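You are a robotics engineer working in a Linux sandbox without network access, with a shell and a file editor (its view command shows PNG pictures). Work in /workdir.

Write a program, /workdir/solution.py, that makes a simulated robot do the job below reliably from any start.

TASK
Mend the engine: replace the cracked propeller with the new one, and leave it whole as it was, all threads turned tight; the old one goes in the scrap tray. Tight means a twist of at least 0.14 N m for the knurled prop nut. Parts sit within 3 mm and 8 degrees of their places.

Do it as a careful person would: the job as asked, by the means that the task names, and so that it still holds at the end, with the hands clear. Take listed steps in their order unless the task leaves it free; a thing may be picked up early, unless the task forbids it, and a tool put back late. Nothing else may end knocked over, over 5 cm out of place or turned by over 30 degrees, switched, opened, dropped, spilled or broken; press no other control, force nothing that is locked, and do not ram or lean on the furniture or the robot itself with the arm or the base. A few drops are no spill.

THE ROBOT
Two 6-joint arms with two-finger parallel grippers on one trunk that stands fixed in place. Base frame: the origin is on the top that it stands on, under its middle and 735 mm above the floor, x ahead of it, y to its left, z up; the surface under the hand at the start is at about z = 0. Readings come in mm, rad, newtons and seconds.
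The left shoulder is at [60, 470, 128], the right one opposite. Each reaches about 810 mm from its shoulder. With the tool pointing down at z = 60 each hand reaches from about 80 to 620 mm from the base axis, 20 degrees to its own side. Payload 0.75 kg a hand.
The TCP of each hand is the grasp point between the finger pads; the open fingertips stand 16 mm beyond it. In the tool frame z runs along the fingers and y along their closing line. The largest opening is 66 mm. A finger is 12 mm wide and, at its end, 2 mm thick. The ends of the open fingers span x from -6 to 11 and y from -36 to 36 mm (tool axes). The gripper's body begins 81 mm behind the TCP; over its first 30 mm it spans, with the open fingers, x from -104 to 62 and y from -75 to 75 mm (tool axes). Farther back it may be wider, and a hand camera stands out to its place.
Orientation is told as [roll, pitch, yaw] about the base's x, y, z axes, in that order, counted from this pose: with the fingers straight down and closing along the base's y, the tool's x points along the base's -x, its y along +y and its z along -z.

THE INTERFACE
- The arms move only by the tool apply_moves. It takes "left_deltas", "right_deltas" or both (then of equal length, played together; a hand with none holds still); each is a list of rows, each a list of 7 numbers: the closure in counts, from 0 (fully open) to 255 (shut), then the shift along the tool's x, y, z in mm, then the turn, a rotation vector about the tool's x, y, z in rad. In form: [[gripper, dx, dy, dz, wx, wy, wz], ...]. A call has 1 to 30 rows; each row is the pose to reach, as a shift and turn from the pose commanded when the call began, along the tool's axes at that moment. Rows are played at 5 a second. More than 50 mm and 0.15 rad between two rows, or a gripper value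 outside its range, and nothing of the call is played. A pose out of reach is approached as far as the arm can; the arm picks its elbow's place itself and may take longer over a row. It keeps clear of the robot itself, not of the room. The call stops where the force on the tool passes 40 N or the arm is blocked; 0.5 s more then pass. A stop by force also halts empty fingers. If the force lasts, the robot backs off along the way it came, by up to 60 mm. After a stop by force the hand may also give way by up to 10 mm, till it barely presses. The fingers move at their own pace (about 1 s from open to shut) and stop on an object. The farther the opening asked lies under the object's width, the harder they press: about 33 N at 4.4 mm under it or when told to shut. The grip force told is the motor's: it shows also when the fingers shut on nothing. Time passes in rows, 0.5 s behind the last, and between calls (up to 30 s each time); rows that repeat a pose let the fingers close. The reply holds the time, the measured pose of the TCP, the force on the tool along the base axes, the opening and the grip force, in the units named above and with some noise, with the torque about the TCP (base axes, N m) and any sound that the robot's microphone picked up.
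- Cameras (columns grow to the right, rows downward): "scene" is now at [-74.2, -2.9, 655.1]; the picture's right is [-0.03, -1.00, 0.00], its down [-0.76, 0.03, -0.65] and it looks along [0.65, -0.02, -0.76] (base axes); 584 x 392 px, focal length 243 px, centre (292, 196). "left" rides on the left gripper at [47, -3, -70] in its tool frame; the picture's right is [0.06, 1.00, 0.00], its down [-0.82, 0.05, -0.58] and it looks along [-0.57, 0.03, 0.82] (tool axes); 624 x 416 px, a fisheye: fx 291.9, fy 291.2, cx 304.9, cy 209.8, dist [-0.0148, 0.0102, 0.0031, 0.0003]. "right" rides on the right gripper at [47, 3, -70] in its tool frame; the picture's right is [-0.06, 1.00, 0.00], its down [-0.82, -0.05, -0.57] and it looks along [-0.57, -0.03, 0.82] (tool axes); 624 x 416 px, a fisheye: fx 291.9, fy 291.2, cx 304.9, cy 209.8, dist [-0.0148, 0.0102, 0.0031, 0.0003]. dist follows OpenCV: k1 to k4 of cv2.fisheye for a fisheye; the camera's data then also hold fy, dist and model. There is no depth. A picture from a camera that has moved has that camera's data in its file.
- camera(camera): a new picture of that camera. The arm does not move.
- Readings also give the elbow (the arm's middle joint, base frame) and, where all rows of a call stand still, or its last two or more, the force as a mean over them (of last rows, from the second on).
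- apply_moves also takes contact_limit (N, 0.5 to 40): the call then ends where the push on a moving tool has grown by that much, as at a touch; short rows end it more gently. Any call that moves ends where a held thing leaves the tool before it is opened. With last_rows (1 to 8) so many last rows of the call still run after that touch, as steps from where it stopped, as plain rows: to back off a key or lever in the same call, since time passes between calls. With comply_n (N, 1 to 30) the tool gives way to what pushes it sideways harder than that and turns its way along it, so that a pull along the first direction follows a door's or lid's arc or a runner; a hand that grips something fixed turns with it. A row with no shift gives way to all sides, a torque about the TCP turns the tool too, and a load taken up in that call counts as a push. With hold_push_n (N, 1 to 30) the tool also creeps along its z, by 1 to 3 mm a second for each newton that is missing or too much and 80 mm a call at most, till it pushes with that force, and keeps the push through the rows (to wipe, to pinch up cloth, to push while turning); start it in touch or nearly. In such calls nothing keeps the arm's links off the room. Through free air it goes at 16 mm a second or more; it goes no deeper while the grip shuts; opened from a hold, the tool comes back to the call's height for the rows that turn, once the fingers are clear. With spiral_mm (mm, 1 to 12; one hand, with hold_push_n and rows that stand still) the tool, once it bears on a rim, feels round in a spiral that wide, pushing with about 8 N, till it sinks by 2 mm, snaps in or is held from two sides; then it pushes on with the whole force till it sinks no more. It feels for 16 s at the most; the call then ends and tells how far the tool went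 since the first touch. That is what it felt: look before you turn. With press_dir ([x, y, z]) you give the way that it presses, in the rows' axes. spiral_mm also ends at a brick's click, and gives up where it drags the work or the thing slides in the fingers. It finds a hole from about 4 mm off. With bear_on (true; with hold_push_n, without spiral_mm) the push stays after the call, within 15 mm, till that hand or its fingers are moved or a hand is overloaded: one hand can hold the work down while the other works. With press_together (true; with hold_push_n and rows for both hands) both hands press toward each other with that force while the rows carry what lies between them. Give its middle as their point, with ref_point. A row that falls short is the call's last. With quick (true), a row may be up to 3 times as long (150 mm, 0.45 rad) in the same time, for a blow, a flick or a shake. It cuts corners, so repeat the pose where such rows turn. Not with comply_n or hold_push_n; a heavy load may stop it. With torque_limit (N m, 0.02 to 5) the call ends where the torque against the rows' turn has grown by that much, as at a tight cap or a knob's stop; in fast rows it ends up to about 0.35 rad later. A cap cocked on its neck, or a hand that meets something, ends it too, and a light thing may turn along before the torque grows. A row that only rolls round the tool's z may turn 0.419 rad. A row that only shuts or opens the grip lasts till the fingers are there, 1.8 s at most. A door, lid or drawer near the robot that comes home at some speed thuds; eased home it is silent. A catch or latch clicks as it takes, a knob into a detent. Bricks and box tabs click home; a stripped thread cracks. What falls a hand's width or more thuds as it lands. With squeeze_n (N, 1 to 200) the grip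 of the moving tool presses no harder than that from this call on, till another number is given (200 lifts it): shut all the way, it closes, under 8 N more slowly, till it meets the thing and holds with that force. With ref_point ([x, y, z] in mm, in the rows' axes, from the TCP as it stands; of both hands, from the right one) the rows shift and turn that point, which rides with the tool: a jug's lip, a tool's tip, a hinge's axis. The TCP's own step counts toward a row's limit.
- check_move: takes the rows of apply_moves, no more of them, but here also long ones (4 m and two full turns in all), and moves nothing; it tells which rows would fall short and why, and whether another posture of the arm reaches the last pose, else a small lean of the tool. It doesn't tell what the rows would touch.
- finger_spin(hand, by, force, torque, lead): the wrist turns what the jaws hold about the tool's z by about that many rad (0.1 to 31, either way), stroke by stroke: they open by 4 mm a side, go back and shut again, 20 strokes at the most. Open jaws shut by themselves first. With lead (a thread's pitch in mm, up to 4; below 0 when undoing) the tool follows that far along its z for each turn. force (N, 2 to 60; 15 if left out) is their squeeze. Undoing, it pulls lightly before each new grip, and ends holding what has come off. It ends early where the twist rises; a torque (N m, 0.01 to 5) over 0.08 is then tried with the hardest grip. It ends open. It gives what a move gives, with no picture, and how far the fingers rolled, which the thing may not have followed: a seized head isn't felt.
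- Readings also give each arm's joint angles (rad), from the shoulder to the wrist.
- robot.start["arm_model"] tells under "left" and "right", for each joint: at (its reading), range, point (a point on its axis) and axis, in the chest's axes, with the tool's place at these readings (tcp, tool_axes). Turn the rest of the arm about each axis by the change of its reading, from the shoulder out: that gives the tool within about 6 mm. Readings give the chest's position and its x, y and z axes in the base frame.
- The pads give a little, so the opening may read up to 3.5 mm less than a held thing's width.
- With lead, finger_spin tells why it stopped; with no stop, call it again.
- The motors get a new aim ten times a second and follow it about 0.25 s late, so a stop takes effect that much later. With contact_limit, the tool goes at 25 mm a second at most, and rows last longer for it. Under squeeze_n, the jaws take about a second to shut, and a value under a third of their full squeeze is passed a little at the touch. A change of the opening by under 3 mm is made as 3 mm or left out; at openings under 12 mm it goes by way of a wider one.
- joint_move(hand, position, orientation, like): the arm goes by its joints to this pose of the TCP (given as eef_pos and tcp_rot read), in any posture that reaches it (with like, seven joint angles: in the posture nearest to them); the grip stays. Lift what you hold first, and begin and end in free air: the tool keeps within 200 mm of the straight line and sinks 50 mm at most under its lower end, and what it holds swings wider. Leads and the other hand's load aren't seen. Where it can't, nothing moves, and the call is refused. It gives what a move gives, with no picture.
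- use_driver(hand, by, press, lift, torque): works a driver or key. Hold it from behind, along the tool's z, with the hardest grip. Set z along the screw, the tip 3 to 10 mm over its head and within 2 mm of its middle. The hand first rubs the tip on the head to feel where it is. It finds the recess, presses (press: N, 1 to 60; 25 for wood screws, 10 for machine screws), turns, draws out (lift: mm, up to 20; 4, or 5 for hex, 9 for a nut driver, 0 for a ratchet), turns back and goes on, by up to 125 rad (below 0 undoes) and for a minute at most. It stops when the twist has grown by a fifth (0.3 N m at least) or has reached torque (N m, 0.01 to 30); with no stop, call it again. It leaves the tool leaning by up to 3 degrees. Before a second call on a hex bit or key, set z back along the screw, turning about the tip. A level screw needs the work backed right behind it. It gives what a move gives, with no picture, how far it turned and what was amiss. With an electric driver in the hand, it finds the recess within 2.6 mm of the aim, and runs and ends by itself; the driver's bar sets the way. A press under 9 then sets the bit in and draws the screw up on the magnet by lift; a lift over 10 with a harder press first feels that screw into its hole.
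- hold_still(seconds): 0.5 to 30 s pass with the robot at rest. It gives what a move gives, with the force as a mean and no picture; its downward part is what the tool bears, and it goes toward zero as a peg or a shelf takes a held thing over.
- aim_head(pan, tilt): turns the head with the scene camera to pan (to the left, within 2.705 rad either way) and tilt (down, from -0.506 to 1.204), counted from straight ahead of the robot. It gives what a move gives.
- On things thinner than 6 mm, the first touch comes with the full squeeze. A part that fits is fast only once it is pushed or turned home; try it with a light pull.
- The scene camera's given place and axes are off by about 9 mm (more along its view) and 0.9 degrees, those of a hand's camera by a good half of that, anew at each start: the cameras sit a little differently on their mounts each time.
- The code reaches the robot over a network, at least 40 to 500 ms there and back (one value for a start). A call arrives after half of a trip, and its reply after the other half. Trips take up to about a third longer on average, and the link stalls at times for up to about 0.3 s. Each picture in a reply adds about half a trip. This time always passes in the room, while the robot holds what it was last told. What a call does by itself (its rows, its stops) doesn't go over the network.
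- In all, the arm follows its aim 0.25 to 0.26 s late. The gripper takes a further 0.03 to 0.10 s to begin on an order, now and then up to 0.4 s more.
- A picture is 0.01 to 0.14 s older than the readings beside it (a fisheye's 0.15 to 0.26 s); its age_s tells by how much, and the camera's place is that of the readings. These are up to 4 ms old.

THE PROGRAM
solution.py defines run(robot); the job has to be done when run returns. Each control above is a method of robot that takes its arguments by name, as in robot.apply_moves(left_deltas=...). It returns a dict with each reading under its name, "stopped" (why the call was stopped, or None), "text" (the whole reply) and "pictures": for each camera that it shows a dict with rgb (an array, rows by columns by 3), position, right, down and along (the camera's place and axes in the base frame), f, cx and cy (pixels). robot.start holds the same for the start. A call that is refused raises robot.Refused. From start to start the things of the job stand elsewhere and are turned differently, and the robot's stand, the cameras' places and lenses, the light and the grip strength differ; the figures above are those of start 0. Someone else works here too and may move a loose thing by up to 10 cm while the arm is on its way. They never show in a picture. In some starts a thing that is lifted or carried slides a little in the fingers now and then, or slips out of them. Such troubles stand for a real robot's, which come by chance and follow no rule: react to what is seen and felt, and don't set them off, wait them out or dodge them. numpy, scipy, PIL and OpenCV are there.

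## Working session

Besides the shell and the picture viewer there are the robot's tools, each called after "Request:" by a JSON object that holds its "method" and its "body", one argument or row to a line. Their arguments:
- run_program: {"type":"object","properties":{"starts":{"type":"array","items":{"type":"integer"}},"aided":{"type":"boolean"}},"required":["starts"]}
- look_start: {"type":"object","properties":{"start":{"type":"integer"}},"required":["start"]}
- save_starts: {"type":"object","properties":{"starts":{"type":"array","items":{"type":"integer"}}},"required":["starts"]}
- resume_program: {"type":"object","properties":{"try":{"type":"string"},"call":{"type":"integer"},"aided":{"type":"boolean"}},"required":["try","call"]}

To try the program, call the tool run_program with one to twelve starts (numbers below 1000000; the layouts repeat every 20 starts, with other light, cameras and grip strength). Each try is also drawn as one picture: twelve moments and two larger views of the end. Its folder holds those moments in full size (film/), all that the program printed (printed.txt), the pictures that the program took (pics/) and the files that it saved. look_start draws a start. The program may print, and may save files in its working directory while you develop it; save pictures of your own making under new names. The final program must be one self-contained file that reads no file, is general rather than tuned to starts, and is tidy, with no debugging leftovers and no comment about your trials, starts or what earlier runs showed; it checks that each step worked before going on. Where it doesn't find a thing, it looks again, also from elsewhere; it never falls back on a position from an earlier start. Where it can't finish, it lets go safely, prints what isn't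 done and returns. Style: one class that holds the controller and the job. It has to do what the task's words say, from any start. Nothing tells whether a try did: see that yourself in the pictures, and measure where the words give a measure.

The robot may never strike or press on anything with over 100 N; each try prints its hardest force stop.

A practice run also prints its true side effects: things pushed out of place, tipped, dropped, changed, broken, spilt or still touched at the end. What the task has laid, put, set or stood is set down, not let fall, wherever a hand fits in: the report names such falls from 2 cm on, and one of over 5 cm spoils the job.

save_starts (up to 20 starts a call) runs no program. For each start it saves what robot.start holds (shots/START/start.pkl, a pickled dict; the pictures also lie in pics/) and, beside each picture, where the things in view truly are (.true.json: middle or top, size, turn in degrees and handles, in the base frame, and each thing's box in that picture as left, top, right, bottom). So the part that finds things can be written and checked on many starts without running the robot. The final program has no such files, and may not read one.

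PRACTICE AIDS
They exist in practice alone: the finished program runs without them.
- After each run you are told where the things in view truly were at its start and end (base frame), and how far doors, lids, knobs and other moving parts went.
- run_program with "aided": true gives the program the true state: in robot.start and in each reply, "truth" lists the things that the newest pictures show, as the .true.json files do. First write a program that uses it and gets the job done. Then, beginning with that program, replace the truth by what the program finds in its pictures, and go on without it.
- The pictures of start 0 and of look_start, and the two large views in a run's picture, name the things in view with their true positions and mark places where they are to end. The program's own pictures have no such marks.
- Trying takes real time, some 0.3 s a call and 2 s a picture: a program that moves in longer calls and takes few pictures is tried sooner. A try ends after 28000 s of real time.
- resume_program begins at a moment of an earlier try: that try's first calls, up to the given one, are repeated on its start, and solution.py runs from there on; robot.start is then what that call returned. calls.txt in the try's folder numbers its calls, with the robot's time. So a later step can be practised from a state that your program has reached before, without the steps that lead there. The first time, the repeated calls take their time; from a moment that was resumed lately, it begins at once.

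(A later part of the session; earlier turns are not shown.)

```bash
cd /workdir && sed -n 800,1250p core.py
```

```text
            plate, agreed = shape_fit(view, self.stand, centred, [0.7, 0.7, 0, 0, 0, 0.06])
            if support < least_crown or agreed < least_plate or covers_mat(view, self.stand, plate):
                return False
            self.stand.pose = centred[0], (plate if agreed > 0.3 else guess)[1]
            return True

        if self.stand.pose and settle_on(self.stand.pose, 0.33, 0.12):
            return True
        return any(settle_on(shape_fit(view, self.stand, guess, [8, 8, 0, 0, 0, 0.08])[0], 0.48, 0.35)
                   for guess in likely_places(view, self.stand, MAT_Z))

    def see_mounted(self, part, view):
        """Measure the engine, and a part on its shaft."""
        if not self.see_engine(view):
            return False
        guess = self.on_shaft(part.pose[0][2] if part.pose else part.seat)
        fits = [shape_fit(view, part, turned(guess, yaw), [0.2, 0.2, 4, 0, 0, 0.1 * part.oblong])
                for yaw in ((0, 0.15, -0.15) if part.oblong else (0,))]
        pose, support = max(fits, key=lambda fit: fit[1])
        if support < 0.35 or np.linalg.norm(pose[0][:2] - self.stand.pose[0][:2]) > 2.5:
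            return False
        part.pose = pose
        return True

    def grounded(self, view, part, guess):
        """A guess moved along the line of sight onto the engine's base plate, the board or the table."""
        ray = guess[0] + UP * part.waist - view.pose[0]
        on_plate, on_board, on_table = ((guess[0] + ray * (z - guess[0][2]) / ray[2], guess[1])
                                        for z in (PLATE_TOP, MAT_Z, 0.0))
        if lies_within(on_plate, self.stand.pose, 55, 75):
            return on_plate
        return on_board if (np.abs(on_board[0][:2]) < MAT_HALF + 3).all() else on_table

    def see_loose(self, part, view):
        """Measure a thing that lies about, near its last place or anywhere else."""
        twin = self.old if part is self.new else self.new if part is self.old else None

        def fit(guess, due):
            guess = self.grounded(view, part, guess) if part.rolls else guess
            pose, support, posture = loose_fit(view, part, guess, due)
            wrong = covers_mat(view, part, pose) if part is self.tray else twin and lies_within(pose, twin.pose, 20, 90)
            alone = support > 0.4 and stands_alone(view, in_posture(part, posture), pose)
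            return 0 if wrong else support + 0.25 * alone, pose, posture

        score, pose, posture = fit(part.pose, 0.3) if part.pose else (0, None, None)
        if score < 0.5:
            fits = (fit(guess, 0.75) for guess in likely_places(view, in_posture(part, part.postures[0]), part.floor))
            score, pose, posture = max(fits, key=lambda found: found[0], default=(0, None, None))
            if score < 0.65:
                return False
        vars(part).update(posture, pose=pose)
        return True

    def see(self, part, view):
        """Measure a thing in a view; one that has slipped may be on the shaft or on the mat."""
        if not view.sure:
            return False
        if part is self.stand:
            return self.see_engine(view)
        for part.mounted in (True, False) if part.lost else (part.mounted,):
            if self.see_mounted(part, view) if part.mounted else self.see_loose(part, view):
                part.lost = False
                return True
        return False

    def see_held(self, hand, view):
        """Measure how the held part sits between the fingers; false if that cannot be made out."""
        part, near = hand.holding, Record(**{**vars(view), "pose": hand.mount, "fingers": (), "hidden": None})
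        slack = [6, 1, 6, 0.015, 0.06, 0.03 * part.oblong]
        best = (hand.hold, 0.0)
        for tilt, (x, z) in product((0, 0.3, -0.3), ((0, 0), (5, 4), (-5, 4), (5, -5), (-5, -5), (0, 10))):
            guess = nudged(hand.hold, np.r_[x, -hand.hold[0][1] * 0.5, z, 0, tilt, 0])
            best = max(best, shape_fit(near, part, guess, slack, (24, 14, 8, 4, 3)), key=lambda fit: fit[1])
            if best[1] > (0.35 if tilt else 0.5):
                break
        if best[1] < 0.3 or best[0][0][2] > TIP + part.height:
            return False
        hand.hold = best[0]
        if part is self.cone:
            refined = shape_fit(near, part, slots_turned(near, hand.hold, 15), slack, (4, 3))[0]
            hand.hold = slots_turned(near, refined, 4)
        return True

    def lookouts(self, hand, part):
        """Tool poses from which to look for a thing: over its last place first, then over the whole mat."""
        known = self.stand.pose if part.mounted else part.pose
        if known:
            yield np.r_[known[0][:2] + [0, 45 * hand.side], TRANSIT_Z + 20], self.working_axes(hand)
        for x, y, yaw in ((-30, 130, np.pi / 2), (60, 200, np.pi / 2), (-70, 260, np.pi / 2),
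                          (-40, 100, 0), (-40, 250, 0)):
            yield np.array([x, y * hand.side, TRANSIT_Z + 45]), upright(yaw)

    def look_for(self, hand, part):
        """Look for a thing from where the hand is, then from elsewhere; true once it is seen."""
        if self.see(part, self.look(hand)):
            return True
        for place, axes in self.lookouts(hand, part):
            self.travel(hand, place, axes)
            if self.see(part, self.look(hand)):
                return True
        return False

    def find(self, hand, part):
        if not self.look_for(hand, part):
            raise Failed("the %s is not to be seen" % part.name)

    def take_overview(self, hand):
        """Look at the hand's half of the mat as a whole."""
        self.travel(hand, np.r_[hand.outlook, TRANSIT_Z + 25], self.working_axes(hand))
        hand.overview = self.look(hand)

    def free_spot(self, hand, part, axes):
        """The barest place on the mat where the hand, with these axes, can put a part down."""
        if not hand.overview:
            self.take_overview(hand)
        view = hand.overview
        spots = np.array([(x, y * hand.side, MAT_Z) for x in range(-110, 111, 10)
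                          for y in range(70, 231 if part.blade else 311, 10)])
        needed = np.vstack([*part.solids, *(lathe((r, 0)) for r in range(4, int(part.width / 2) + 22, 6))]) * [1, 1, 0]
        pixels = project(view, spots[:, None] + needed)
        covered = 1 - (sample(np.float32(tints(view)["teal"]), pixels) * in_sight(view, pixels)).mean(1)
        cost = 2e4 * np.maximum(covered - 0.003, 0) + np.hypot(*(spots[:, :2] - part.spot * np.r_[1, hand.side]).T)
        for other in self.loose_parts(part):
            gaps = np.abs(spots - other.pose[0])[:, :2] - [0, part.blade + other.blade]
            cost += 1e4 * (np.linalg.norm(np.maximum(gaps, 0), axis=1) < (part.width + other.width) / 2 + 34)
        for spot in spots[cost.argsort()]:
            tool = spot - axes[:, 2] * TIP, axes
            if self.crowding(tool, part) == 0 and self.reaches(hand, tool):
                return spot
        raise Failed("there is no free place for the %s" % part.name)

    def loose_parts(self, but):
        return [part for part in self.parts if part is not but and part.pose and not part.mounted]

    def crowding(self, tool, part):
        """How deep the engine and the other parts reach into the room that the gripper needs at a part."""
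        engine = np.vstack([lathe((80, 10), (80, 50), (70, 90), (30, 130), (0, 160)),
                            *(np.linspace([0, -114, z], [0, 114, z], 20) for z in (30, 70, 108))])
        things = [(np.vstack(other.solids), other.pose) for other in self.loose_parts(part)]
        things.append((engine, self.stand.pose))
        x, y, z = ((np.vstack([cloud @ pose[1].T + pose[0] for cloud, pose in things]) - tool[0]) @ tool[1]).T
        body = np.min([x + 118, 76 - x, 88 - np.abs(y), -66 - z], 0)
        fingers = np.min([x + 20 - 0.37 * z, 22 - 0.2 * z - x, part.wide / 2 + 16 - 0.45 * z - np.abs(y), 22 - z], 0)
        return max(0, body.max(), fingers.max())

    def joints_at(self, hand, pose):
        """The joint angles for a pose as read, with the wrist's roll inside one turn."""
        q = joints_for(hand.arm, pose, self.joints(hand))
        q[5] = (q[5] + np.pi) % (2 * np.pi) - np.pi
        return q

    def reaches(self, hand, tool):
        pose = self.as_read(hand, tool)
        q = self.joints_at(hand, pose)
        within = ((q > hand.arm.range[:, 0] + 0.1) & (q < hand.arm.range[:, 1] - 0.1)).all()
        return within and np.linalg.norm(forward(hand.arm, q)[0][0] - pose[0]) < 1

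    # ------------------------------------------------------------ moving

    def send(self, hand, rows, **options):
        """Play rows of shifts and turns; gives why the call was stopped, or None."""
        rows = [[hand.grip, *map(float, row)] for row in rows]
        self.now = self.robot.apply_moves(**{hand.name + "_deltas": rows}, **options)
        self.snapped |= "snap" in self.now["text"]
        stopped, last = self.now["stopped"], np.array(rows[-1][1:])
        hand.command = self.reading(hand) if stopped else compose(hand.command, (last[:3], turn(last[3:])))
        if hand.holding and self.opening(hand) < hand.holding.width - 10:
            part, hand.holding = hand.holding, None
            give_up_on(part)
            raise Setback("the %s slipped out of the fingers" % part.name)
        return stopped

    def play(self, hand, goal, step):
        """Move the command along a straight line to a pose as read."""
        while True:
            shift = hand.command[1].T @ (goal[0] - hand.command[0])
            spin = turn_vector(hand.command[1].T @ goal[1])
            count = int(max(1, np.ceil(np.linalg.norm(shift) / step), np.ceil(np.linalg.norm(spin) / 0.13)))
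            shares = np.arange(1, min(count, 29) + 1) / count
            stopped = self.send(hand, np.r_[shares, shares[-1]][:, None] * np.r_[shift, spin])
            if stopped:
                raise Setback("the %s arm was stopped: %s" % (hand.name, stopped))
            if count <= 29:
                return

    def glide(self, hand, goal):
        """Go through free air to a pose as read. A command far from the hand is one that the robot gave up."""
        if np.linalg.norm(hand.command[0] - self.reading(hand)[0]) > 18:
            hand.command = self.reading(hand)
        self.play(hand, goal, 20.0 if hand.holding else 30.0)

    def move(self, hand, place, axes):
        self.glide(hand, self.as_read(hand, (np.array(place, float), axes)))

    def nudge(self, hand, shift, spin=(0, 0, 0)):
        """Shift and turn the command by a little, along the board's axes."""
        self.play(hand, nudged(hand.command, np.r_[self.board[1] @ shift, self.board[1] @ spin]), 4.0)

    def roll(self, hand, angle, pace=0.4, **options):
        """Roll the hand about its own axis, clockwise as seen from behind."""
        count = int(np.ceil(abs(angle) / pace))
        return self.send(hand, [[0, 0, 0, 0, 0, angle * min(i / count, 1)] for i in range(1, count + 2)], **options)

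    def set_grip(self, hand, opening):
        hand.grip = int(round(255 * (1 - opening / WIDEST)))
        self.send(hand, np.zeros((4, 6)))
        return self.opening(hand)

    def working_axes(self, hand):
        """Tool axes that close across the blades; the left hand leans to reach the shaft."""
        return leaning(0, hand.lean)

    def travel(self, hand, place, axes):
        """Go to a tool pose by a way above the engine, rolling the wrist the way that it has room for."""
        here, now_axes = self.true_pose(hand)
        if np.linalg.norm(here[:2] - place[:2]) > 25 or np.linalg.norm(turn_vector(axes @ now_axes.T)) > 0.2:
            if here[2] < TRANSIT_Z - 20:
                self.move(hand, np.r_[here[:2], TRANSIT_Z], now_axes)
            above = np.r_[place[:2], max(place[2], TRANSIT_Z)]
            q = self.joints(hand)
            roll = self.joints_at(hand, self.as_read(hand, (above, axes)))[5] - q[5]
            if abs(roll) > 2:
                self.glide(hand, forward(hand.arm, q + np.eye(6)[5] * roll / 2)[0])
            self.move(hand, above, axes)
            if place[2] >= TRANSIT_Z:
                return
        self.move(hand, place, axes)

    def point_of(self, hand, point):
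        place, axes = self.true_pose(hand)
        return place + axes @ point

    def steer(self, hand, point, goal, axes, rise, gain=0.5):
        """One step of the command: up or down by rise, and toward the goal's vertical and the wanted axes."""
        miss, spin = (goal - self.point_of(hand, point))[:2], turn_vector(axes @ self.true_pose(hand)[1].T)
        if np.linalg.norm(miss) > 35 or np.linalg.norm(spin) > 0.45:
            raise Setback("the %s hand is off its mark" % hand.name)
        if np.linalg.norm(hand.command[0] - self.reading(hand)[0]) > 60:
            raise Setback("the %s hand does not follow" % hand.name)
        self.nudge(hand, np.r_[gain * miss, rise], 0.5 * spin * (np.linalg.norm(spin) > 0.012))

    def force(self, hand):
        return self.now[hand.name + "_force"][2]

    def push(self, hand):
        """The upward force on the tool beyond what the joints' friction shows on the way down."""
        return self.force(hand) - hand.drag

    def lower(self, hand, point, goal, axes, touch=None):
        """Lower a point of the tool to the goal in corrected steps; false if it came to rest on something.

        The joints' friction shows as a force too, so a light rest counts only from the height touch down.
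        """
        touch = goal[2] + 4 if touch is None else touch
        free, ahead = [], 0.0
        for _ in range(100):
            place = self.point_of(hand, point)
            if place[2] < goal[2] + 1:
                return True
            room = place[2] - touch
            astray = room > 0 and np.linalg.norm((goal - place)[:2]) > min(4, 0.9 + 0.15 * room)
            stride = 0.5 if astray else np.clip(0.25 * room, 2, 7)
            self.steer(hand, point, goal, axes, -stride)
            sunk = place[2] - self.point_of(hand, point)[2]
            if sunk > max(0.6 * stride, 1) and self.push(hand) < 14:
                free.append(abs(self.force(hand)))
                hand.drag, ahead = max(np.median(free[-5:]), 2.5) if len(free) > 2 else hand.drag, 0.0
                continue
            ahead += stride
            if self.push(hand) > (14 if room - sunk > 1.5 else 3 if ahead > 3 else 7):
                return False
        raise Setback("the %s hand does not get down" % hand.name)

    def lift(self, hand, point, z):
        """Raise a point of the tool straight up to the height z in corrected steps."""
        goal, axes = self.point_of(hand, point), self.true_pose(hand)[1]
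        for _ in range(40):
            if self.point_of(hand, point)[2] > z:
                return
            self.steer(hand, point, goal, axes, 5.0)
        raise Setback("the %s hand does not get up" % hand.name)

    def ease_off(self, hand):
        """Take back the part of the command that only presses."""
        for _ in range(25):
            if self.push(hand) < 1.5:
                return
            self.nudge(hand, UP * np.clip(0.4 * self.push(hand), 2, 5))

    # ------------------------------------------------------------ taking and putting

    def grips(self, hand, part):
        """The ways to grip a part, the best first: the tool's axes, and the part's foot in the tool frame."""
        def grip(yaw, lean):
            axes, (side, height) = leaning(yaw, lean), part.grasp
            height = height if part.mounted else max(height, 5.5)
            return axes, np.array([side, 0, 11.0]) - axes.T @ (UP * height)

        def cost(yaw, lean):
            axes, foot = grip(yaw, lean)
            tool = part.pose[0] - axes @ foot, axes
            awkward = np.arccos(np.cos(yaw)) + 7 * abs(lean - hand.lean)
            return awkward + self.crowding(tool, part) if self.reaches(hand, tool) else np.inf

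        if part.mounted:
            return [grip(yaw_of(part.pose), hand.lean)]
        yaws = yaw_of(part.pose) + np.arange(0, 2 * np.pi, np.pi / 4 if part.ring else np.pi)
        leans = (-LEAN,) if part.upside_down else (0, -LEAN) if part.fallen else (0, LEAN, -LEAN)
        ranked = sorted((cost(*way), way) for way in product(yaws, leans))
        return [grip(*way) for price, way in ranked if price < min(np.inf, ranked[0][0] + 5)]

    def hover_over(self, hand, part):
        """Bring the open hand over a part, following it if it has been moved; gives the grip."""
        for _ in range(5):
            expected, fallen, ways = part.pose, part.fallen, self.grips(hand, part)
            if not ways:
                break
            axes, foot = ways[part.misses % len(ways)]
            hover = expected[0] - axes @ foot + UP * (part.height + 35)
            self.travel(hand, np.r_[hover[:2], min(hover[2], TRANSIT_Z)], axes)
            if not self.look_for(hand, part):
                give_up_on(part)
                break
            over = np.linalg.norm((self.point_of(hand, foot) - expected[0])[:2]) < 25
            if over and part.fallen == fallen and not moved(expected, part.pose):
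                return turn(UP * yaw_between(expected, part.pose)) @ axes, foot
        raise Setback("cannot get over the %s" % part.name)

    def check_still_there(self, hand, part):
        """With the fingers round a loose part, see that it lies as expected."""
        expected, view = part.pose, self.look(hand)
        if self.see(part, view) and part is self.cone and not moved(expected, part.pose):
            part.pose = slots_turned(view, part.pose, 90, unseen=90)
        if moved(expected, part.pose):
            raise Setback("the %s has been moved" % part.name)

    def take(self, hand, part):
        """Grip a part and lift it clear."""
        if part.mounted:
            part.pose = self.on_shaft(part.pose[0][2] if part.pose else part.seat)
        self.set_grip(hand, part.wide)
        axes, foot = self.hover_over(hand, part)
        self.lower(hand, foot, part.pose[0], axes)
        if self.point_of(hand, foot)[2] > part.pose[0][2] + 4:
            part.misses += 1
            if part.blade and not part.mounted and part.misses % 2 == 0:
                self.drag_aside(hand, part, axes)
            raise Setback("the fingers do not get round the %s" % part.name)
        self.ease_off(hand)
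        if not part.mounted:
            self.check_still_there(hand, part)
        if not -6.5 < self.set_grip(hand, 0) - part.width < 1.5:
            raise Setback("the fingers missed the %s" % part.name)
        if part.ring:
            part.pose = part.pose[0], turn(UP * np.arctan2(axes[1, 1], axes[0, 1]))
        hand.holding, hand.hold = part, compose(inverse(self.true_pose(hand)), part.pose)
        if part.mounted:
            self.draw_off(hand, part)
        else:
            self.pick_up(hand, part)

    def drag_aside(self, hand, propeller, axes):
        """Drag a propeller lengthwise, with the shut fingertips in its bore, from what stands beside its hub."""
        tip, bore = np.array([4.2, 0, TIP]), propeller.pose[0] + UP * propeller.height
        way = propeller.pose[1][:, 1] * np.copysign(1, -propeller.pose[1][:, 1] @ bore)
        self.ease_off(hand)
        self.lift(hand, tip, bore[2] + 12)
        self.set_grip(hand, 0)
        self.lower(hand, tip, bore - UP * 10, axes, bore[2] + 2)
        for goal in np.linspace(bore, bore + 45 * way, 16):
            if np.linalg.norm((goal - self.point_of(hand, tip))[:2]) > 12:
                break
            self.steer(hand, tip, goal, axes, np.clip(0.3 * (self.push(hand) - 2), -1, 1.5), 0.7)
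        self.ease_off(hand)
        self.lift(hand, tip, bore[2] + 12)

    def pick_up(self, hand, part):
        """Lift the gripped part, and put it back if it is seen to have slid toward the fingertips."""
        depth = hand.hold[0][2]
        self.lift(hand, hand.hold[0], part.pose[0][2] + 14)
        if self.see_held(hand, self.look(hand)) and hand.hold[0][2] > depth + 5:
            self.set_down(hand, part.pose)
            self.release(hand)
            raise Setback("the %s has slid in the fingers" % part.name)

    def pull(self, hand):
        """Pull the gripped part upward; if it holds fast or the engine comes along, go slack and give false."""
        start, axes = self.held_pose(hand)[0], self.true_pose(hand)[1]
        for _ in range(30):
            self.steer(hand, hand.hold[0], start, axes, 5.0 if self.force(hand) > -20 else 2.5)
            rise = self.held_pose(hand)[0][2] - start[2]
            if rise > 3 and self.force(hand) > -14:
                return True
            if rise > 4 or self.force(hand) < -35:
                break
        for _ in range(20):
            if self.force(hand) < 0:
                self.steer(hand, hand.hold[0], start, axes, -4.0)
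        return False

    @contextmanager
    def engine_held_down(self):
        """Meanwhile the left hand, reaching in from the side under a blade, presses on the base plate."""
        left, tip = self.left, UP * TIP
        sideways = turn(UP * np.radians(55)) @ turn([np.radians(-47), 0, 0]) @ upright(np.pi)
        spot, axes = compose(self.on_shaft(PLATE_TOP), (np.array([-22, 38, 0]), sideways))
        way_in = [(self.true_pose(left)[0], upright(0)),
                  (spot - axes @ tip + [-20, 150, 110], axes), (spot - axes @ tip + [-10, 25, 25], axes)]
        way_out = []
        self.set_grip(left, 0)
        try:
            for pose in way_in:
                self.move(left, *pose)
                way_out.insert(0, pose)
                self.look(left)
            self.lower(left, tip, spot - UP * 5, axes, spot[2] + 5)
            if self.point_of(left, tip)[2] > spot[2] + 9:
                raise Setback("the left hand does not get down to the base plate")
            for _ in range(15):
                if self.push(left) < 22:
                    self.steer(left, tip, spot, axes, -3.0, 0.3)
            yield
        finally:
            self.ease_off(left)
            self.lift(left, tip, spot[2] + 10)
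            for pose in way_out:
                self.move(left, *pose)
            self.set_grip(left, WIDEST)
            self.rest(left)

    def draw_off(self, hand, part):
        """Lift the gripped part off the shaft; the cone may hold faster than the engine weighs."""
        part.mounted = not self.pull(hand)
        if part.mounted and part is self.cone:
            with self.engine_held_down():
                part.mounted = not self.pull(hand)
        if part.mounted:
            raise Setback("the %s does not come off" % part.name)
        self.lift(hand, hand.hold[0], SHAFT_TOP + 6)

    def carry(self, hand, pose, height):
        """Bring the held part to a height over a pose."""
        place, axes = compose(pose, inverse(hand.hold))
        self.travel(hand, np.r_[place[:2], min(place[2] + height, TRANSIT_Z)], axes)

    def lower_held(self, hand, pose, **options):
        return self.lower(hand, hand.hold[0], pose[0], pose[1] @ hand.hold[1].T, **options)

    def steer_held(self, hand, pose, rise, gain):
        self.steer(hand, hand.hold[0], pose[0], pose[1] @ hand.hold[1].T, rise, gain)
```

```bash
cd /workdir && sed -n 1250,1704p core.py
```

```text
    def held_pose(self, hand):
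        return compose(self.true_pose(hand), hand.hold)

    def level_at(self, hand, place, yaw):
        """The level pose of the held part at a place, with this yaw or its opposite, whichever suits the arm."""
        def ease(axes):
            tool = axes @ hand.hold[1].T
            return -tool[1, 0] - 3 * hand.side * tool[1, 2]

        return np.array(place, float), max((turn(UP * (yaw + half)) for half in (0, np.pi)), key=ease)

    def release(self, hand, gap=10.0):
        """Open the fingers round the held part and draw them up clear of it."""
        part = hand.holding
        self.ease_off(hand)
        part.pose, hand.holding = self.held_pose(hand), None
        self.set_grip(hand, min(WIDEST, part.width + gap))
        self.lift(hand, UP * TIP, part.pose[0][2] + part.height + 6)

    def set_down(self, hand, pose, doubt=0):
        """Lower the held part until it rests at a pose, or by up to doubt above it."""
        self.lower_held(hand, (pose[0] - UP * 3, pose[1]), touch=pose[0][2] + 4 + doubt)
        if self.held_pose(hand)[0][2] > pose[0][2] + 8 + doubt:
            name = hand.holding.name
            self.draw_back(hand)
            self.take_overview(hand)
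            raise Setback("something is in the way of the %s" % name)

    def park(self, hand, part):
        """Put the held part down on the mat."""
        spot = self.free_spot(hand, part, self.level_at(hand, np.zeros(3), 0)[1] @ hand.hold[1].T)
        self.carry(hand, self.level_at(hand, spot, 0), 40)
        seen = self.see_held(hand, self.look(hand))
        self.set_down(hand, self.level_at(hand, spot, 0), 0 if seen else 25)
        self.release(hand)
        part.pose = np.r_[part.pose[0][:2], MAT_Z], turn(UP * yaw_of(part.pose))
        self.find(hand, part)

    def tip_over(self, hand, nut):
        """Tip the held nut most of a quarter turn, and let it settle: from its side on a face, or the other way."""
        tool = leaning(np.pi * (hand is self.left), TIPPING)
        spot, axes = self.free_spot(hand, nut, tool), tool @ hand.hold[1]
        tipped = spot + UP * NUT_RADIUS - axes @ nut.solids[0].mean(0), axes
        self.carry(hand, tipped, 40)
        self.set_down(hand, tipped, 8)
        self.release(hand)
        vars(nut).update(nut.postures[not nut.fallen], pose=(spot, np.eye(3)), upside_down=False, misses=0)

    def start_over(self, hand, trouble):
        """Park the held part, so that the next attempt grips it anew."""
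        part = hand.holding
        self.draw_back(hand)
        self.park(hand, part)
        raise Setback("the %s %s" % (part.name, trouble))

    def check_held(self, hand, view):
        if not self.see_held(hand, view):
            self.start_over(hand, "cannot be made out in the fingers")

    def scrap(self, hand, part):
        def in_tray():
            return self.level_at(hand, np.r_[self.tray.pose[0][:2], TRAY_FLOOR], yaw_of(self.tray.pose))

        for _ in range(4):
            expected = self.tray.pose
            self.carry(hand, in_tray(), 110)
            self.check_held(hand, self.look(hand))
            self.find(hand, self.tray)
            if lies_within(self.held_pose(hand), self.tray.pose, 20, 20) and not moved(expected, self.tray.pose):
                break
        else:
            raise Setback("cannot get over the tray")
        self.set_down(hand, in_tray())
        self.release(hand, 7)
        self.lift(hand, UP * TIP, 70)
        self.find(hand, part)
        if not lies_within(part.pose, self.tray.pose, 35, 60):
            raise Setback("the %s is not in the tray" % part.name)

    def over_shaft(self, hand, z):
        return self.level_at(hand, np.r_[self.stand.pose[0][:2], z], yaw_of(self.stand.pose))

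    def approach_shaft(self, hand):
        """Bring the held part high over the shaft and see that the engine is there; gives the view.

        A wide part would hide the engine, so with one the hand looks from a little beyond the shaft.
        """
        beyond = max(0, hand.holding.width - 30)
        for _ in range(3):
            expected = self.stand.pose
            place, axes = compose(self.over_shaft(hand, SHAFT_TOP), inverse(hand.hold))
            place = np.r_[place[:2], TRANSIT_Z]
            self.travel(hand, place - beyond * axes[:, 0], axes)
            view = self.look(hand)
            if not self.see(self.stand, view):
                self.find(hand, self.stand)
            elif not moved(expected, self.stand.pose):
                if beyond:
                    self.move(hand, place, axes)
                return view
        raise Setback("cannot get over the shaft")

    def aim_at_shaft(self, hand):
        """Look how the held part sits and, if it does not hide it, where the shaft is."""
        view, expected = self.look(hand), self.stand.pose
        self.check_held(hand, view)
        if self.see(self.stand, view) and moved(expected, self.stand.pose):
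            raise Setback("the engine has moved")

    def feel_for_shaft(self, hand):
        """Slide the held part, lightly pressed on the shaft's end, round and round until it sinks over it."""
        for radius, count in ((0, 4), (0.9, 6), (1.7, 10)):
            for angle in np.arange(count) * 2 * np.pi / count:
                place, axes = self.over_shaft(hand, SHAFT_TOP)
                self.steer_held(hand, (place + turn(UP * angle) @ [radius, 0, 0], axes),
                                np.clip(0.3 * (self.push(hand) - 3), -1, 1.5), 0.7)
                if self.held_pose(hand)[0][2] < SHAFT_TOP - 2:
                    return
            self.aim_at_shaft(hand)

    def slip_on(self, hand, part):
        """Put the held part over the shaft and down on its seat."""
        self.check_held(hand, self.approach_shaft(hand))
        self.lower_held(hand, self.over_shaft(hand, SHAFT_TOP + 9))
        self.aim_at_shaft(hand)
        for _ in range(5):
            self.lower_held(hand, self.over_shaft(hand, part.seat - 3), touch=SHAFT_TOP + 1)
            self.aim_at_shaft(hand)
            x, y, z = self.held_pose(hand)[0] - self.on_shaft(0)[0]
            if np.hypot(x, y) > 5:
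                raise Setback("the %s is beside the shaft" % part.name)
            if z < part.seat + 2.5:
                break
            if z > SHAFT_TOP - 2:
                self.feel_for_shaft(hand)
        else:
            self.start_over(hand, "does not go over the shaft")
        for _ in range(5):
            if part.oblong and abs(yaw_between(self.held_pose(hand), self.stand.pose)) > 0.03:
                self.steer_held(hand, self.over_shaft(hand, part.seat), 0.0, 0.3)
        self.leave_on_shaft(hand, part)

    def leave_on_shaft(self, hand, part):
        self.release(hand, 11)
        part.mounted, part.pose = True, self.on_shaft(part.seat)
        self.lift(hand, UP * TIP, SHAFT_TOP + 5)
        self.check_seat(hand, part, part.seat)

    def check_seat(self, hand, part, seat):
        self.find(hand, part)
        if part.pose[0][2] > seat + 2.5 or abs(yaw_between(self.stand.pose, part.pose)) > 0.09:
            raise Setback("the %s does not sit right" % part.name)

    def stand_on_backplate(self, hand, cone):
        """Lower the held cone over the propeller until it stands square on the backplate."""
        self.approach_shaft(hand)
        self.lower_held(hand, self.over_shaft(hand, SHAFT_TOP))
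        self.check_held(hand, self.look(hand))
        self.lower_held(hand, self.over_shaft(hand, SHAFT_TOP - 14), touch=cone.seat + 18)
        for _ in range(4):
            self.check_held(hand, self.look(hand))
            if hand.hold[0][2] < TIP + 1:
                self.start_over(hand, "has slid in the fingers")
            self.lower_held(hand, self.over_shaft(hand, cone.seat - 3), touch=cone.seat + 18)
            if self.snapped:
                return
            self.check_held(hand, self.look(hand))
            place, axes = self.held_pose(hand)
            if place[2] < cone.seat + 1.4 and np.hypot(*axes[:2, 2]) < 0.04:
                return
            self.ease_off(hand)
            self.lift(hand, hand.hold[0], place[2] + 8)
        self.start_over(hand, "does not go down onto the backplate")

    def press_until_snap(self, hand, point, most, give):
        """Press a point of the tool down the shaft until a snap is heard, it pushes with most or has sunk by give."""
        start, axes = self.point_of(hand, point), self.true_pose(hand)[1]
        for _ in range(25):
            force = np.linalg.norm(self.now[hand.name + "_force"])
            if self.snapped or self.push(hand) > most or force > 36 or self.point_of(hand, point)[2] < start[2] - give:
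                return
            self.steer(hand, point, self.on_shaft(0)[0], axes, -3.0 if force < 28 else -1.5, 0.3)

    def snap_on(self, hand, cone):
        """Press the cone onto the backplate; if the grip does not bear that, with the fingertips on its dome."""
        self.snapped = False
        self.stand_on_backplate(hand, cone)
        self.press_until_snap(hand, hand.hold[0], 26, 2)
        self.leave_on_shaft(hand, cone)
        if not self.snapped:
            self.set_grip(hand, 30)
            self.lower(hand, UP * TIP, self.on_shaft(cone.seat + 52)[0], self.working_axes(hand), cone.seat + 62)
            self.press_until_snap(hand, UP * TIP, 34, 5)
            self.ease_off(hand)
            self.set_grip(hand, WIDEST)
            self.lift(hand, UP * TIP, cone.seat + cone.height + 6)
            self.check_seat(hand, cone, cone.seat)
        if not self.snapped:
            raise Setback("the cone does not snap on")

    def hand_for(self, usual, part):
        """The hand that is to bring a part: the usual one, unless the part lies where only the other gets at it."""
        hands = sorted(self.hands.values(), key=lambda hand: (hand.holding is not part, hand is not usual))
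        for hand, other in (hands, hands[::-1]):
            self.rest(other)
            if hand.holding or part.mounted:
                return hand
            if not part.pose:
                self.set_grip(hand, WIDEST)
                self.look_for(hand, part)
            if part.pose and self.grips(hand, part):
                return hand
        raise Failed("the %s is %s" % (part.name, "out of reach" if part.pose else "not to be seen"))

    def bring(self, usual, part, put):
        """Take a part, unless it is in a hand already, and put it somewhere."""
        hand = self.hand_for(usual, part)
        if not hand.holding:
            self.take(hand, part)
        if part.fallen:
            self.tip_over(hand, part)
            raise Setback("the %s had to be stood up" % part.name)
        put(hand, part)
        if hand is self.left:
            self.rest(hand)

    def draw_back(self, hand):
        """Let go of what is not carried, and go straight up."""
        self.ease_off(hand)
        if hand.holding and hand.holding.mounted:
            hand.holding = None
        if hand.grip == 255 and not hand.holding:
            self.set_grip(hand, min(WIDEST, self.opening(hand) + 12))
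        if self.true_pose(hand)[0][2] < TRANSIT_Z - 20:
            self.lift(hand, np.zeros(3), min(self.true_pose(hand)[0][2] + 40, TRANSIT_Z - 20))
            here, axes = self.true_pose(hand)
            self.move(hand, np.r_[here[:2], TRANSIT_Z], axes)

    # ------------------------------------------------------------ the nut

    def twist(self, hand):
        return self.now[hand.name + "_ft_torque"][2]

    def has_nut(self, hand):
        return -3.5 < self.opening(hand) - self.nut.width < 1.5

    def grip_nut(self, hand, yaw):
        """Roll the open hand to this yaw, centre it on the nut and shut it."""
        for _ in range(4):
            axes = self.true_pose(hand)[1]
            now = (np.arctan2(-axes[1, 0], -axes[0, 0]) + np.pi * 0.65) % (2 * np.pi) - np.pi * 0.65
            if abs(now - yaw) > 0.1:
                self.roll(hand, now - yaw)
            if not self.see(self.nut, self.look(hand)):
                self.look_at_nut(hand)
                continue
            if np.linalg.norm((self.true_pose(hand)[0] - self.stand.pose[0])[:2]) > 5:
                self.look_at_nut(hand)
                continue
            goal = self.on_shaft(self.nut.pose[0][2] + 20.5)[0]
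            for _ in range(20):
                miss = goal - self.true_pose(hand)[0]
                if np.hypot(*miss[:2]) < 0.7 and abs(miss[2]) < 2.6:
                    break
                self.steer(hand, np.zeros(3), goal, upright(yaw), np.clip(0.4 * miss[2], -4, 4) * (abs(miss[2]) > 1.5))
            self.set_grip(hand, 0)
            if self.has_nut(hand):
                return
            self.set_grip(hand, self.nut.wide)
            self.lift(hand, UP * TIP, self.nut.pose[0][2] + 8)
        raise Setback("cannot grip the nut")

    def look_at_nut(self, hand):
        """Bring the open hand over the nut and measure it from there."""
        self.set_grip(hand, self.nut.wide)
        for _ in range(4):
            self.travel(hand, self.on_shaft(TRANSIT_Z - 10)[0], self.working_axes(hand))
            self.find(hand, self.nut)
            if np.linalg.norm((self.true_pose(hand)[0] - self.stand.pose[0])[:2]) < 15:
                self.lower(hand, np.zeros(3), self.on_shaft(self.nut.pose[0][2] + 24)[0], self.working_axes(hand))
                return
        raise Setback("cannot get over the nut")

    def engine_stayed(self, hand, before):
        return self.see(self.stand, self.look(hand)) and abs(yaw_between(before, self.stand.pose)) < 0.12

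    def loosen(self, hand):
        """Ease the nut out of its tight seat; if the engine turns along, turn it back and hold it down."""
        self.grip_nut(hand, np.pi / 2 - FLAT / 2)
        before = self.stand.pose
        self.roll(hand, -0.25, 0.03)
        if self.engine_stayed(hand, before):
            self.roll(hand, 0.25 - FLAT, 0.03)
        else:
            self.roll(hand, 0.25, 0.03)
            self.stand.pose = before
            with self.engine_held_down():
                self.roll(hand, -FLAT, 0.03)
        self.set_grip(hand, self.nut.wide)

    def take_nut_off(self):
        """Unscrew the nut until it has stayed at the thread's end for some strokes, and put it aside."""
        hand, nut = self.right, self.nut
        if nut.mounted:
            nut.pose = nut.pose or self.on_shaft(NUT_HOME)
            self.look_at_nut(hand)
            self.loosen(hand)
            at_end = 0
            for _ in range(17):
                self.grip_nut(hand, np.pi / 2 - STROKE / 2)
                at_end += nut.pose[0][2] > nut.seat - 1
                self.roll(hand, -STROKE if at_end < 4 else -STROKE / 2)
                self.set_grip(hand, nut.wide)
                if at_end == 4:
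                    break
        self.bring(hand, nut, self.park)

    def put_nut_on(self):
        """Set the nut on the thread. It takes hold one way up only, so one that sinks down unturned is turned over."""
        hand, nut = self.right, self.nut
        if nut.upside_down and (nut.mounted or hand.holding):
            self.bring(hand, nut, self.park)
        if nut.upside_down:
            self.bring(hand, nut, self.tip_over)
        self.bring(hand, nut, self.slip_on)
        nut.upside_down = nut.pose[0][2] < (nut.seat + NUT_HOME) / 2
        if nut.upside_down:
            raise Setback("the nut does not take hold on the thread")

    def tighten(self):
        """Run the nut down stroke by stroke until it resists, then draw it up."""
        hand, running = self.right, []
        self.set_grip(hand, self.nut.wide)
        for back in [0] + [STROKE / 2] * 20:
            self.grip_nut(hand, np.pi / 2 + back)
            nearly = self.nut.pose[0][2] < NUT_HOME + 2
            stopped = self.roll(hand, back + STROKE / 2, 0.15 if nearly else 0.3, torque_limit=0.1)
            if not stopped:
                running.append(abs(self.twist(hand)))
            friction = np.median(running) if running else 0.05
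            tight = (stopped or self.twist(hand) > friction + 0.08) and self.draw_up(hand, friction)
            self.set_grip(hand, self.nut.wide)
            if tight:
                self.lift(hand, UP * TIP, SHAFT_TOP + 5)
                self.travel(hand, self.on_shaft(TRANSIT_Z - 10)[0], self.working_axes(hand))
                self.check_seat(hand, self.nut, NUT_HOME)
                return
        raise Failed("the nut does not get tight")

    def draw_up(self, hand, friction, held_down=False):
        """Turn the gripped nut on in small steps; true once it is tight, false if it runs free.

        The twist sags while the fingers slip over a ridge of the knurl. They keep on, as a new grip can undo the nut.
        """
        before, twists = self.stand.pose, []
        for step in range(1, 24):
            self.roll(hand, 0.05)
            twists.append(self.twist(hand) - friction)
            if not self.has_nut(hand) or step >= 3 and np.mean(twists) < 0.04:
                break
            if step >= 3 and np.mean(twists[-3:]) > TIGHT:
                return True
            if step % 8 == 0 and not held_down and not self.engine_stayed(hand, before):
                with self.engine_held_down():
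                    return self.draw_up(hand, friction, True)
        return False

    # ------------------------------------------------------------ the job

    def rest(self, hand):
        """Take a hand to its own end of the board, clear of the other."""
        self.travel(hand, np.array([-50, 280 * hand.side, TRANSIT_Z + 40]), upright(np.pi / 2))

    def survey(self):
        """Find the board, calibrate both hands on it and find the things of the job."""
        found = self.find_board(self.first_picture("scene"))
        for pan, tilt in ((0, 0.85), (0, 1.1), (0.4, 0.9), (-0.4, 0.9), (0, 0.6)):
            if not found:
                self.now = self.robot.aim_head(pan=pan, tilt=tilt)
                found = self.find_board(self.picture("scene"))
        if not found:
            raise Failed("the board is not to be seen")
        for hand in (self.left, self.right):
            view = self.first_picture(hand.name)
            for place, axes in self.lookouts(hand, self.tray):
                if self.calibrate_mount(hand, view) and self.locate(hand, view).sure:
                    break
                self.travel(hand, place, axes)
                view = self.picture(hand.name)
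            else:
                raise Failed("the %s camera cannot be calibrated" % hand.name)
        self.rest(self.left)
        self.take_overview(self.right)
        for thing in (self.stand, self.new):
            self.find(self.right, thing)

    def replace_propeller(self):
        self.rest(self.right)
        if not self.left.holding:
            self.take_overview(self.left)
            self.find(self.left, self.tray)
        self.bring(self.left, self.old, self.scrap)

    def steps(self):
        right = self.right
        return [("find the things", self.survey),
                ("take the spinner cone off", lambda: self.bring(right, self.cone, self.park)),
                ("take the nut off", self.take_nut_off),
                ("take the washer off", lambda: self.bring(right, self.washer, self.park)),
                ("put the cracked propeller in the scrap tray", self.replace_propeller),
                ("put the new propeller on", lambda: self.bring(right, self.new, self.slip_on)),
                ("put the washer on", lambda: self.bring(right, self.washer, self.slip_on)),
                ("put the nut on", self.put_nut_on),
                ("tighten the nut", self.tighten),
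                ("put the spinner cone on", lambda: self.bring(right, self.cone, self.snap_on)),
                ("take the hands away", lambda: self.rest(right))]

    def attempt(self, step):
        """Do a step, and again after each setback."""
        for count in range(12):
            try:
                if count:
                    for hand in self.hands.values():
                        self.draw_back(hand)
                return step()
            except Setback as trouble:
                print("Trying again:", trouble)
        raise Failed("too many setbacks")

    def let_go(self):
        """Set down what is still held, and take the hands up."""
        for hand in self.hands.values():
            try:
                self.draw_back(hand)
                if hand.holding:
                    self.park(hand, hand.holding)
                    self.draw_back(hand)
            except (Failed, Setback, self.robot.Refused) as trouble:
                print("The %s hand is not clear: %s." % (hand.name, trouble))

    def run(self):
        steps = self.steps()
        try:
            while steps:
                self.attempt(steps[0][1])
                steps.pop(0)
            print("The engine is mended.")
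        except (Failed, self.robot.Refused) as trouble:
            print("Stopped: %s. Not done: %s." % (trouble, "; ".join(title for title, _ in steps)))
            self.let_go()


def run(robot):
    EngineJob(robot).run()
```

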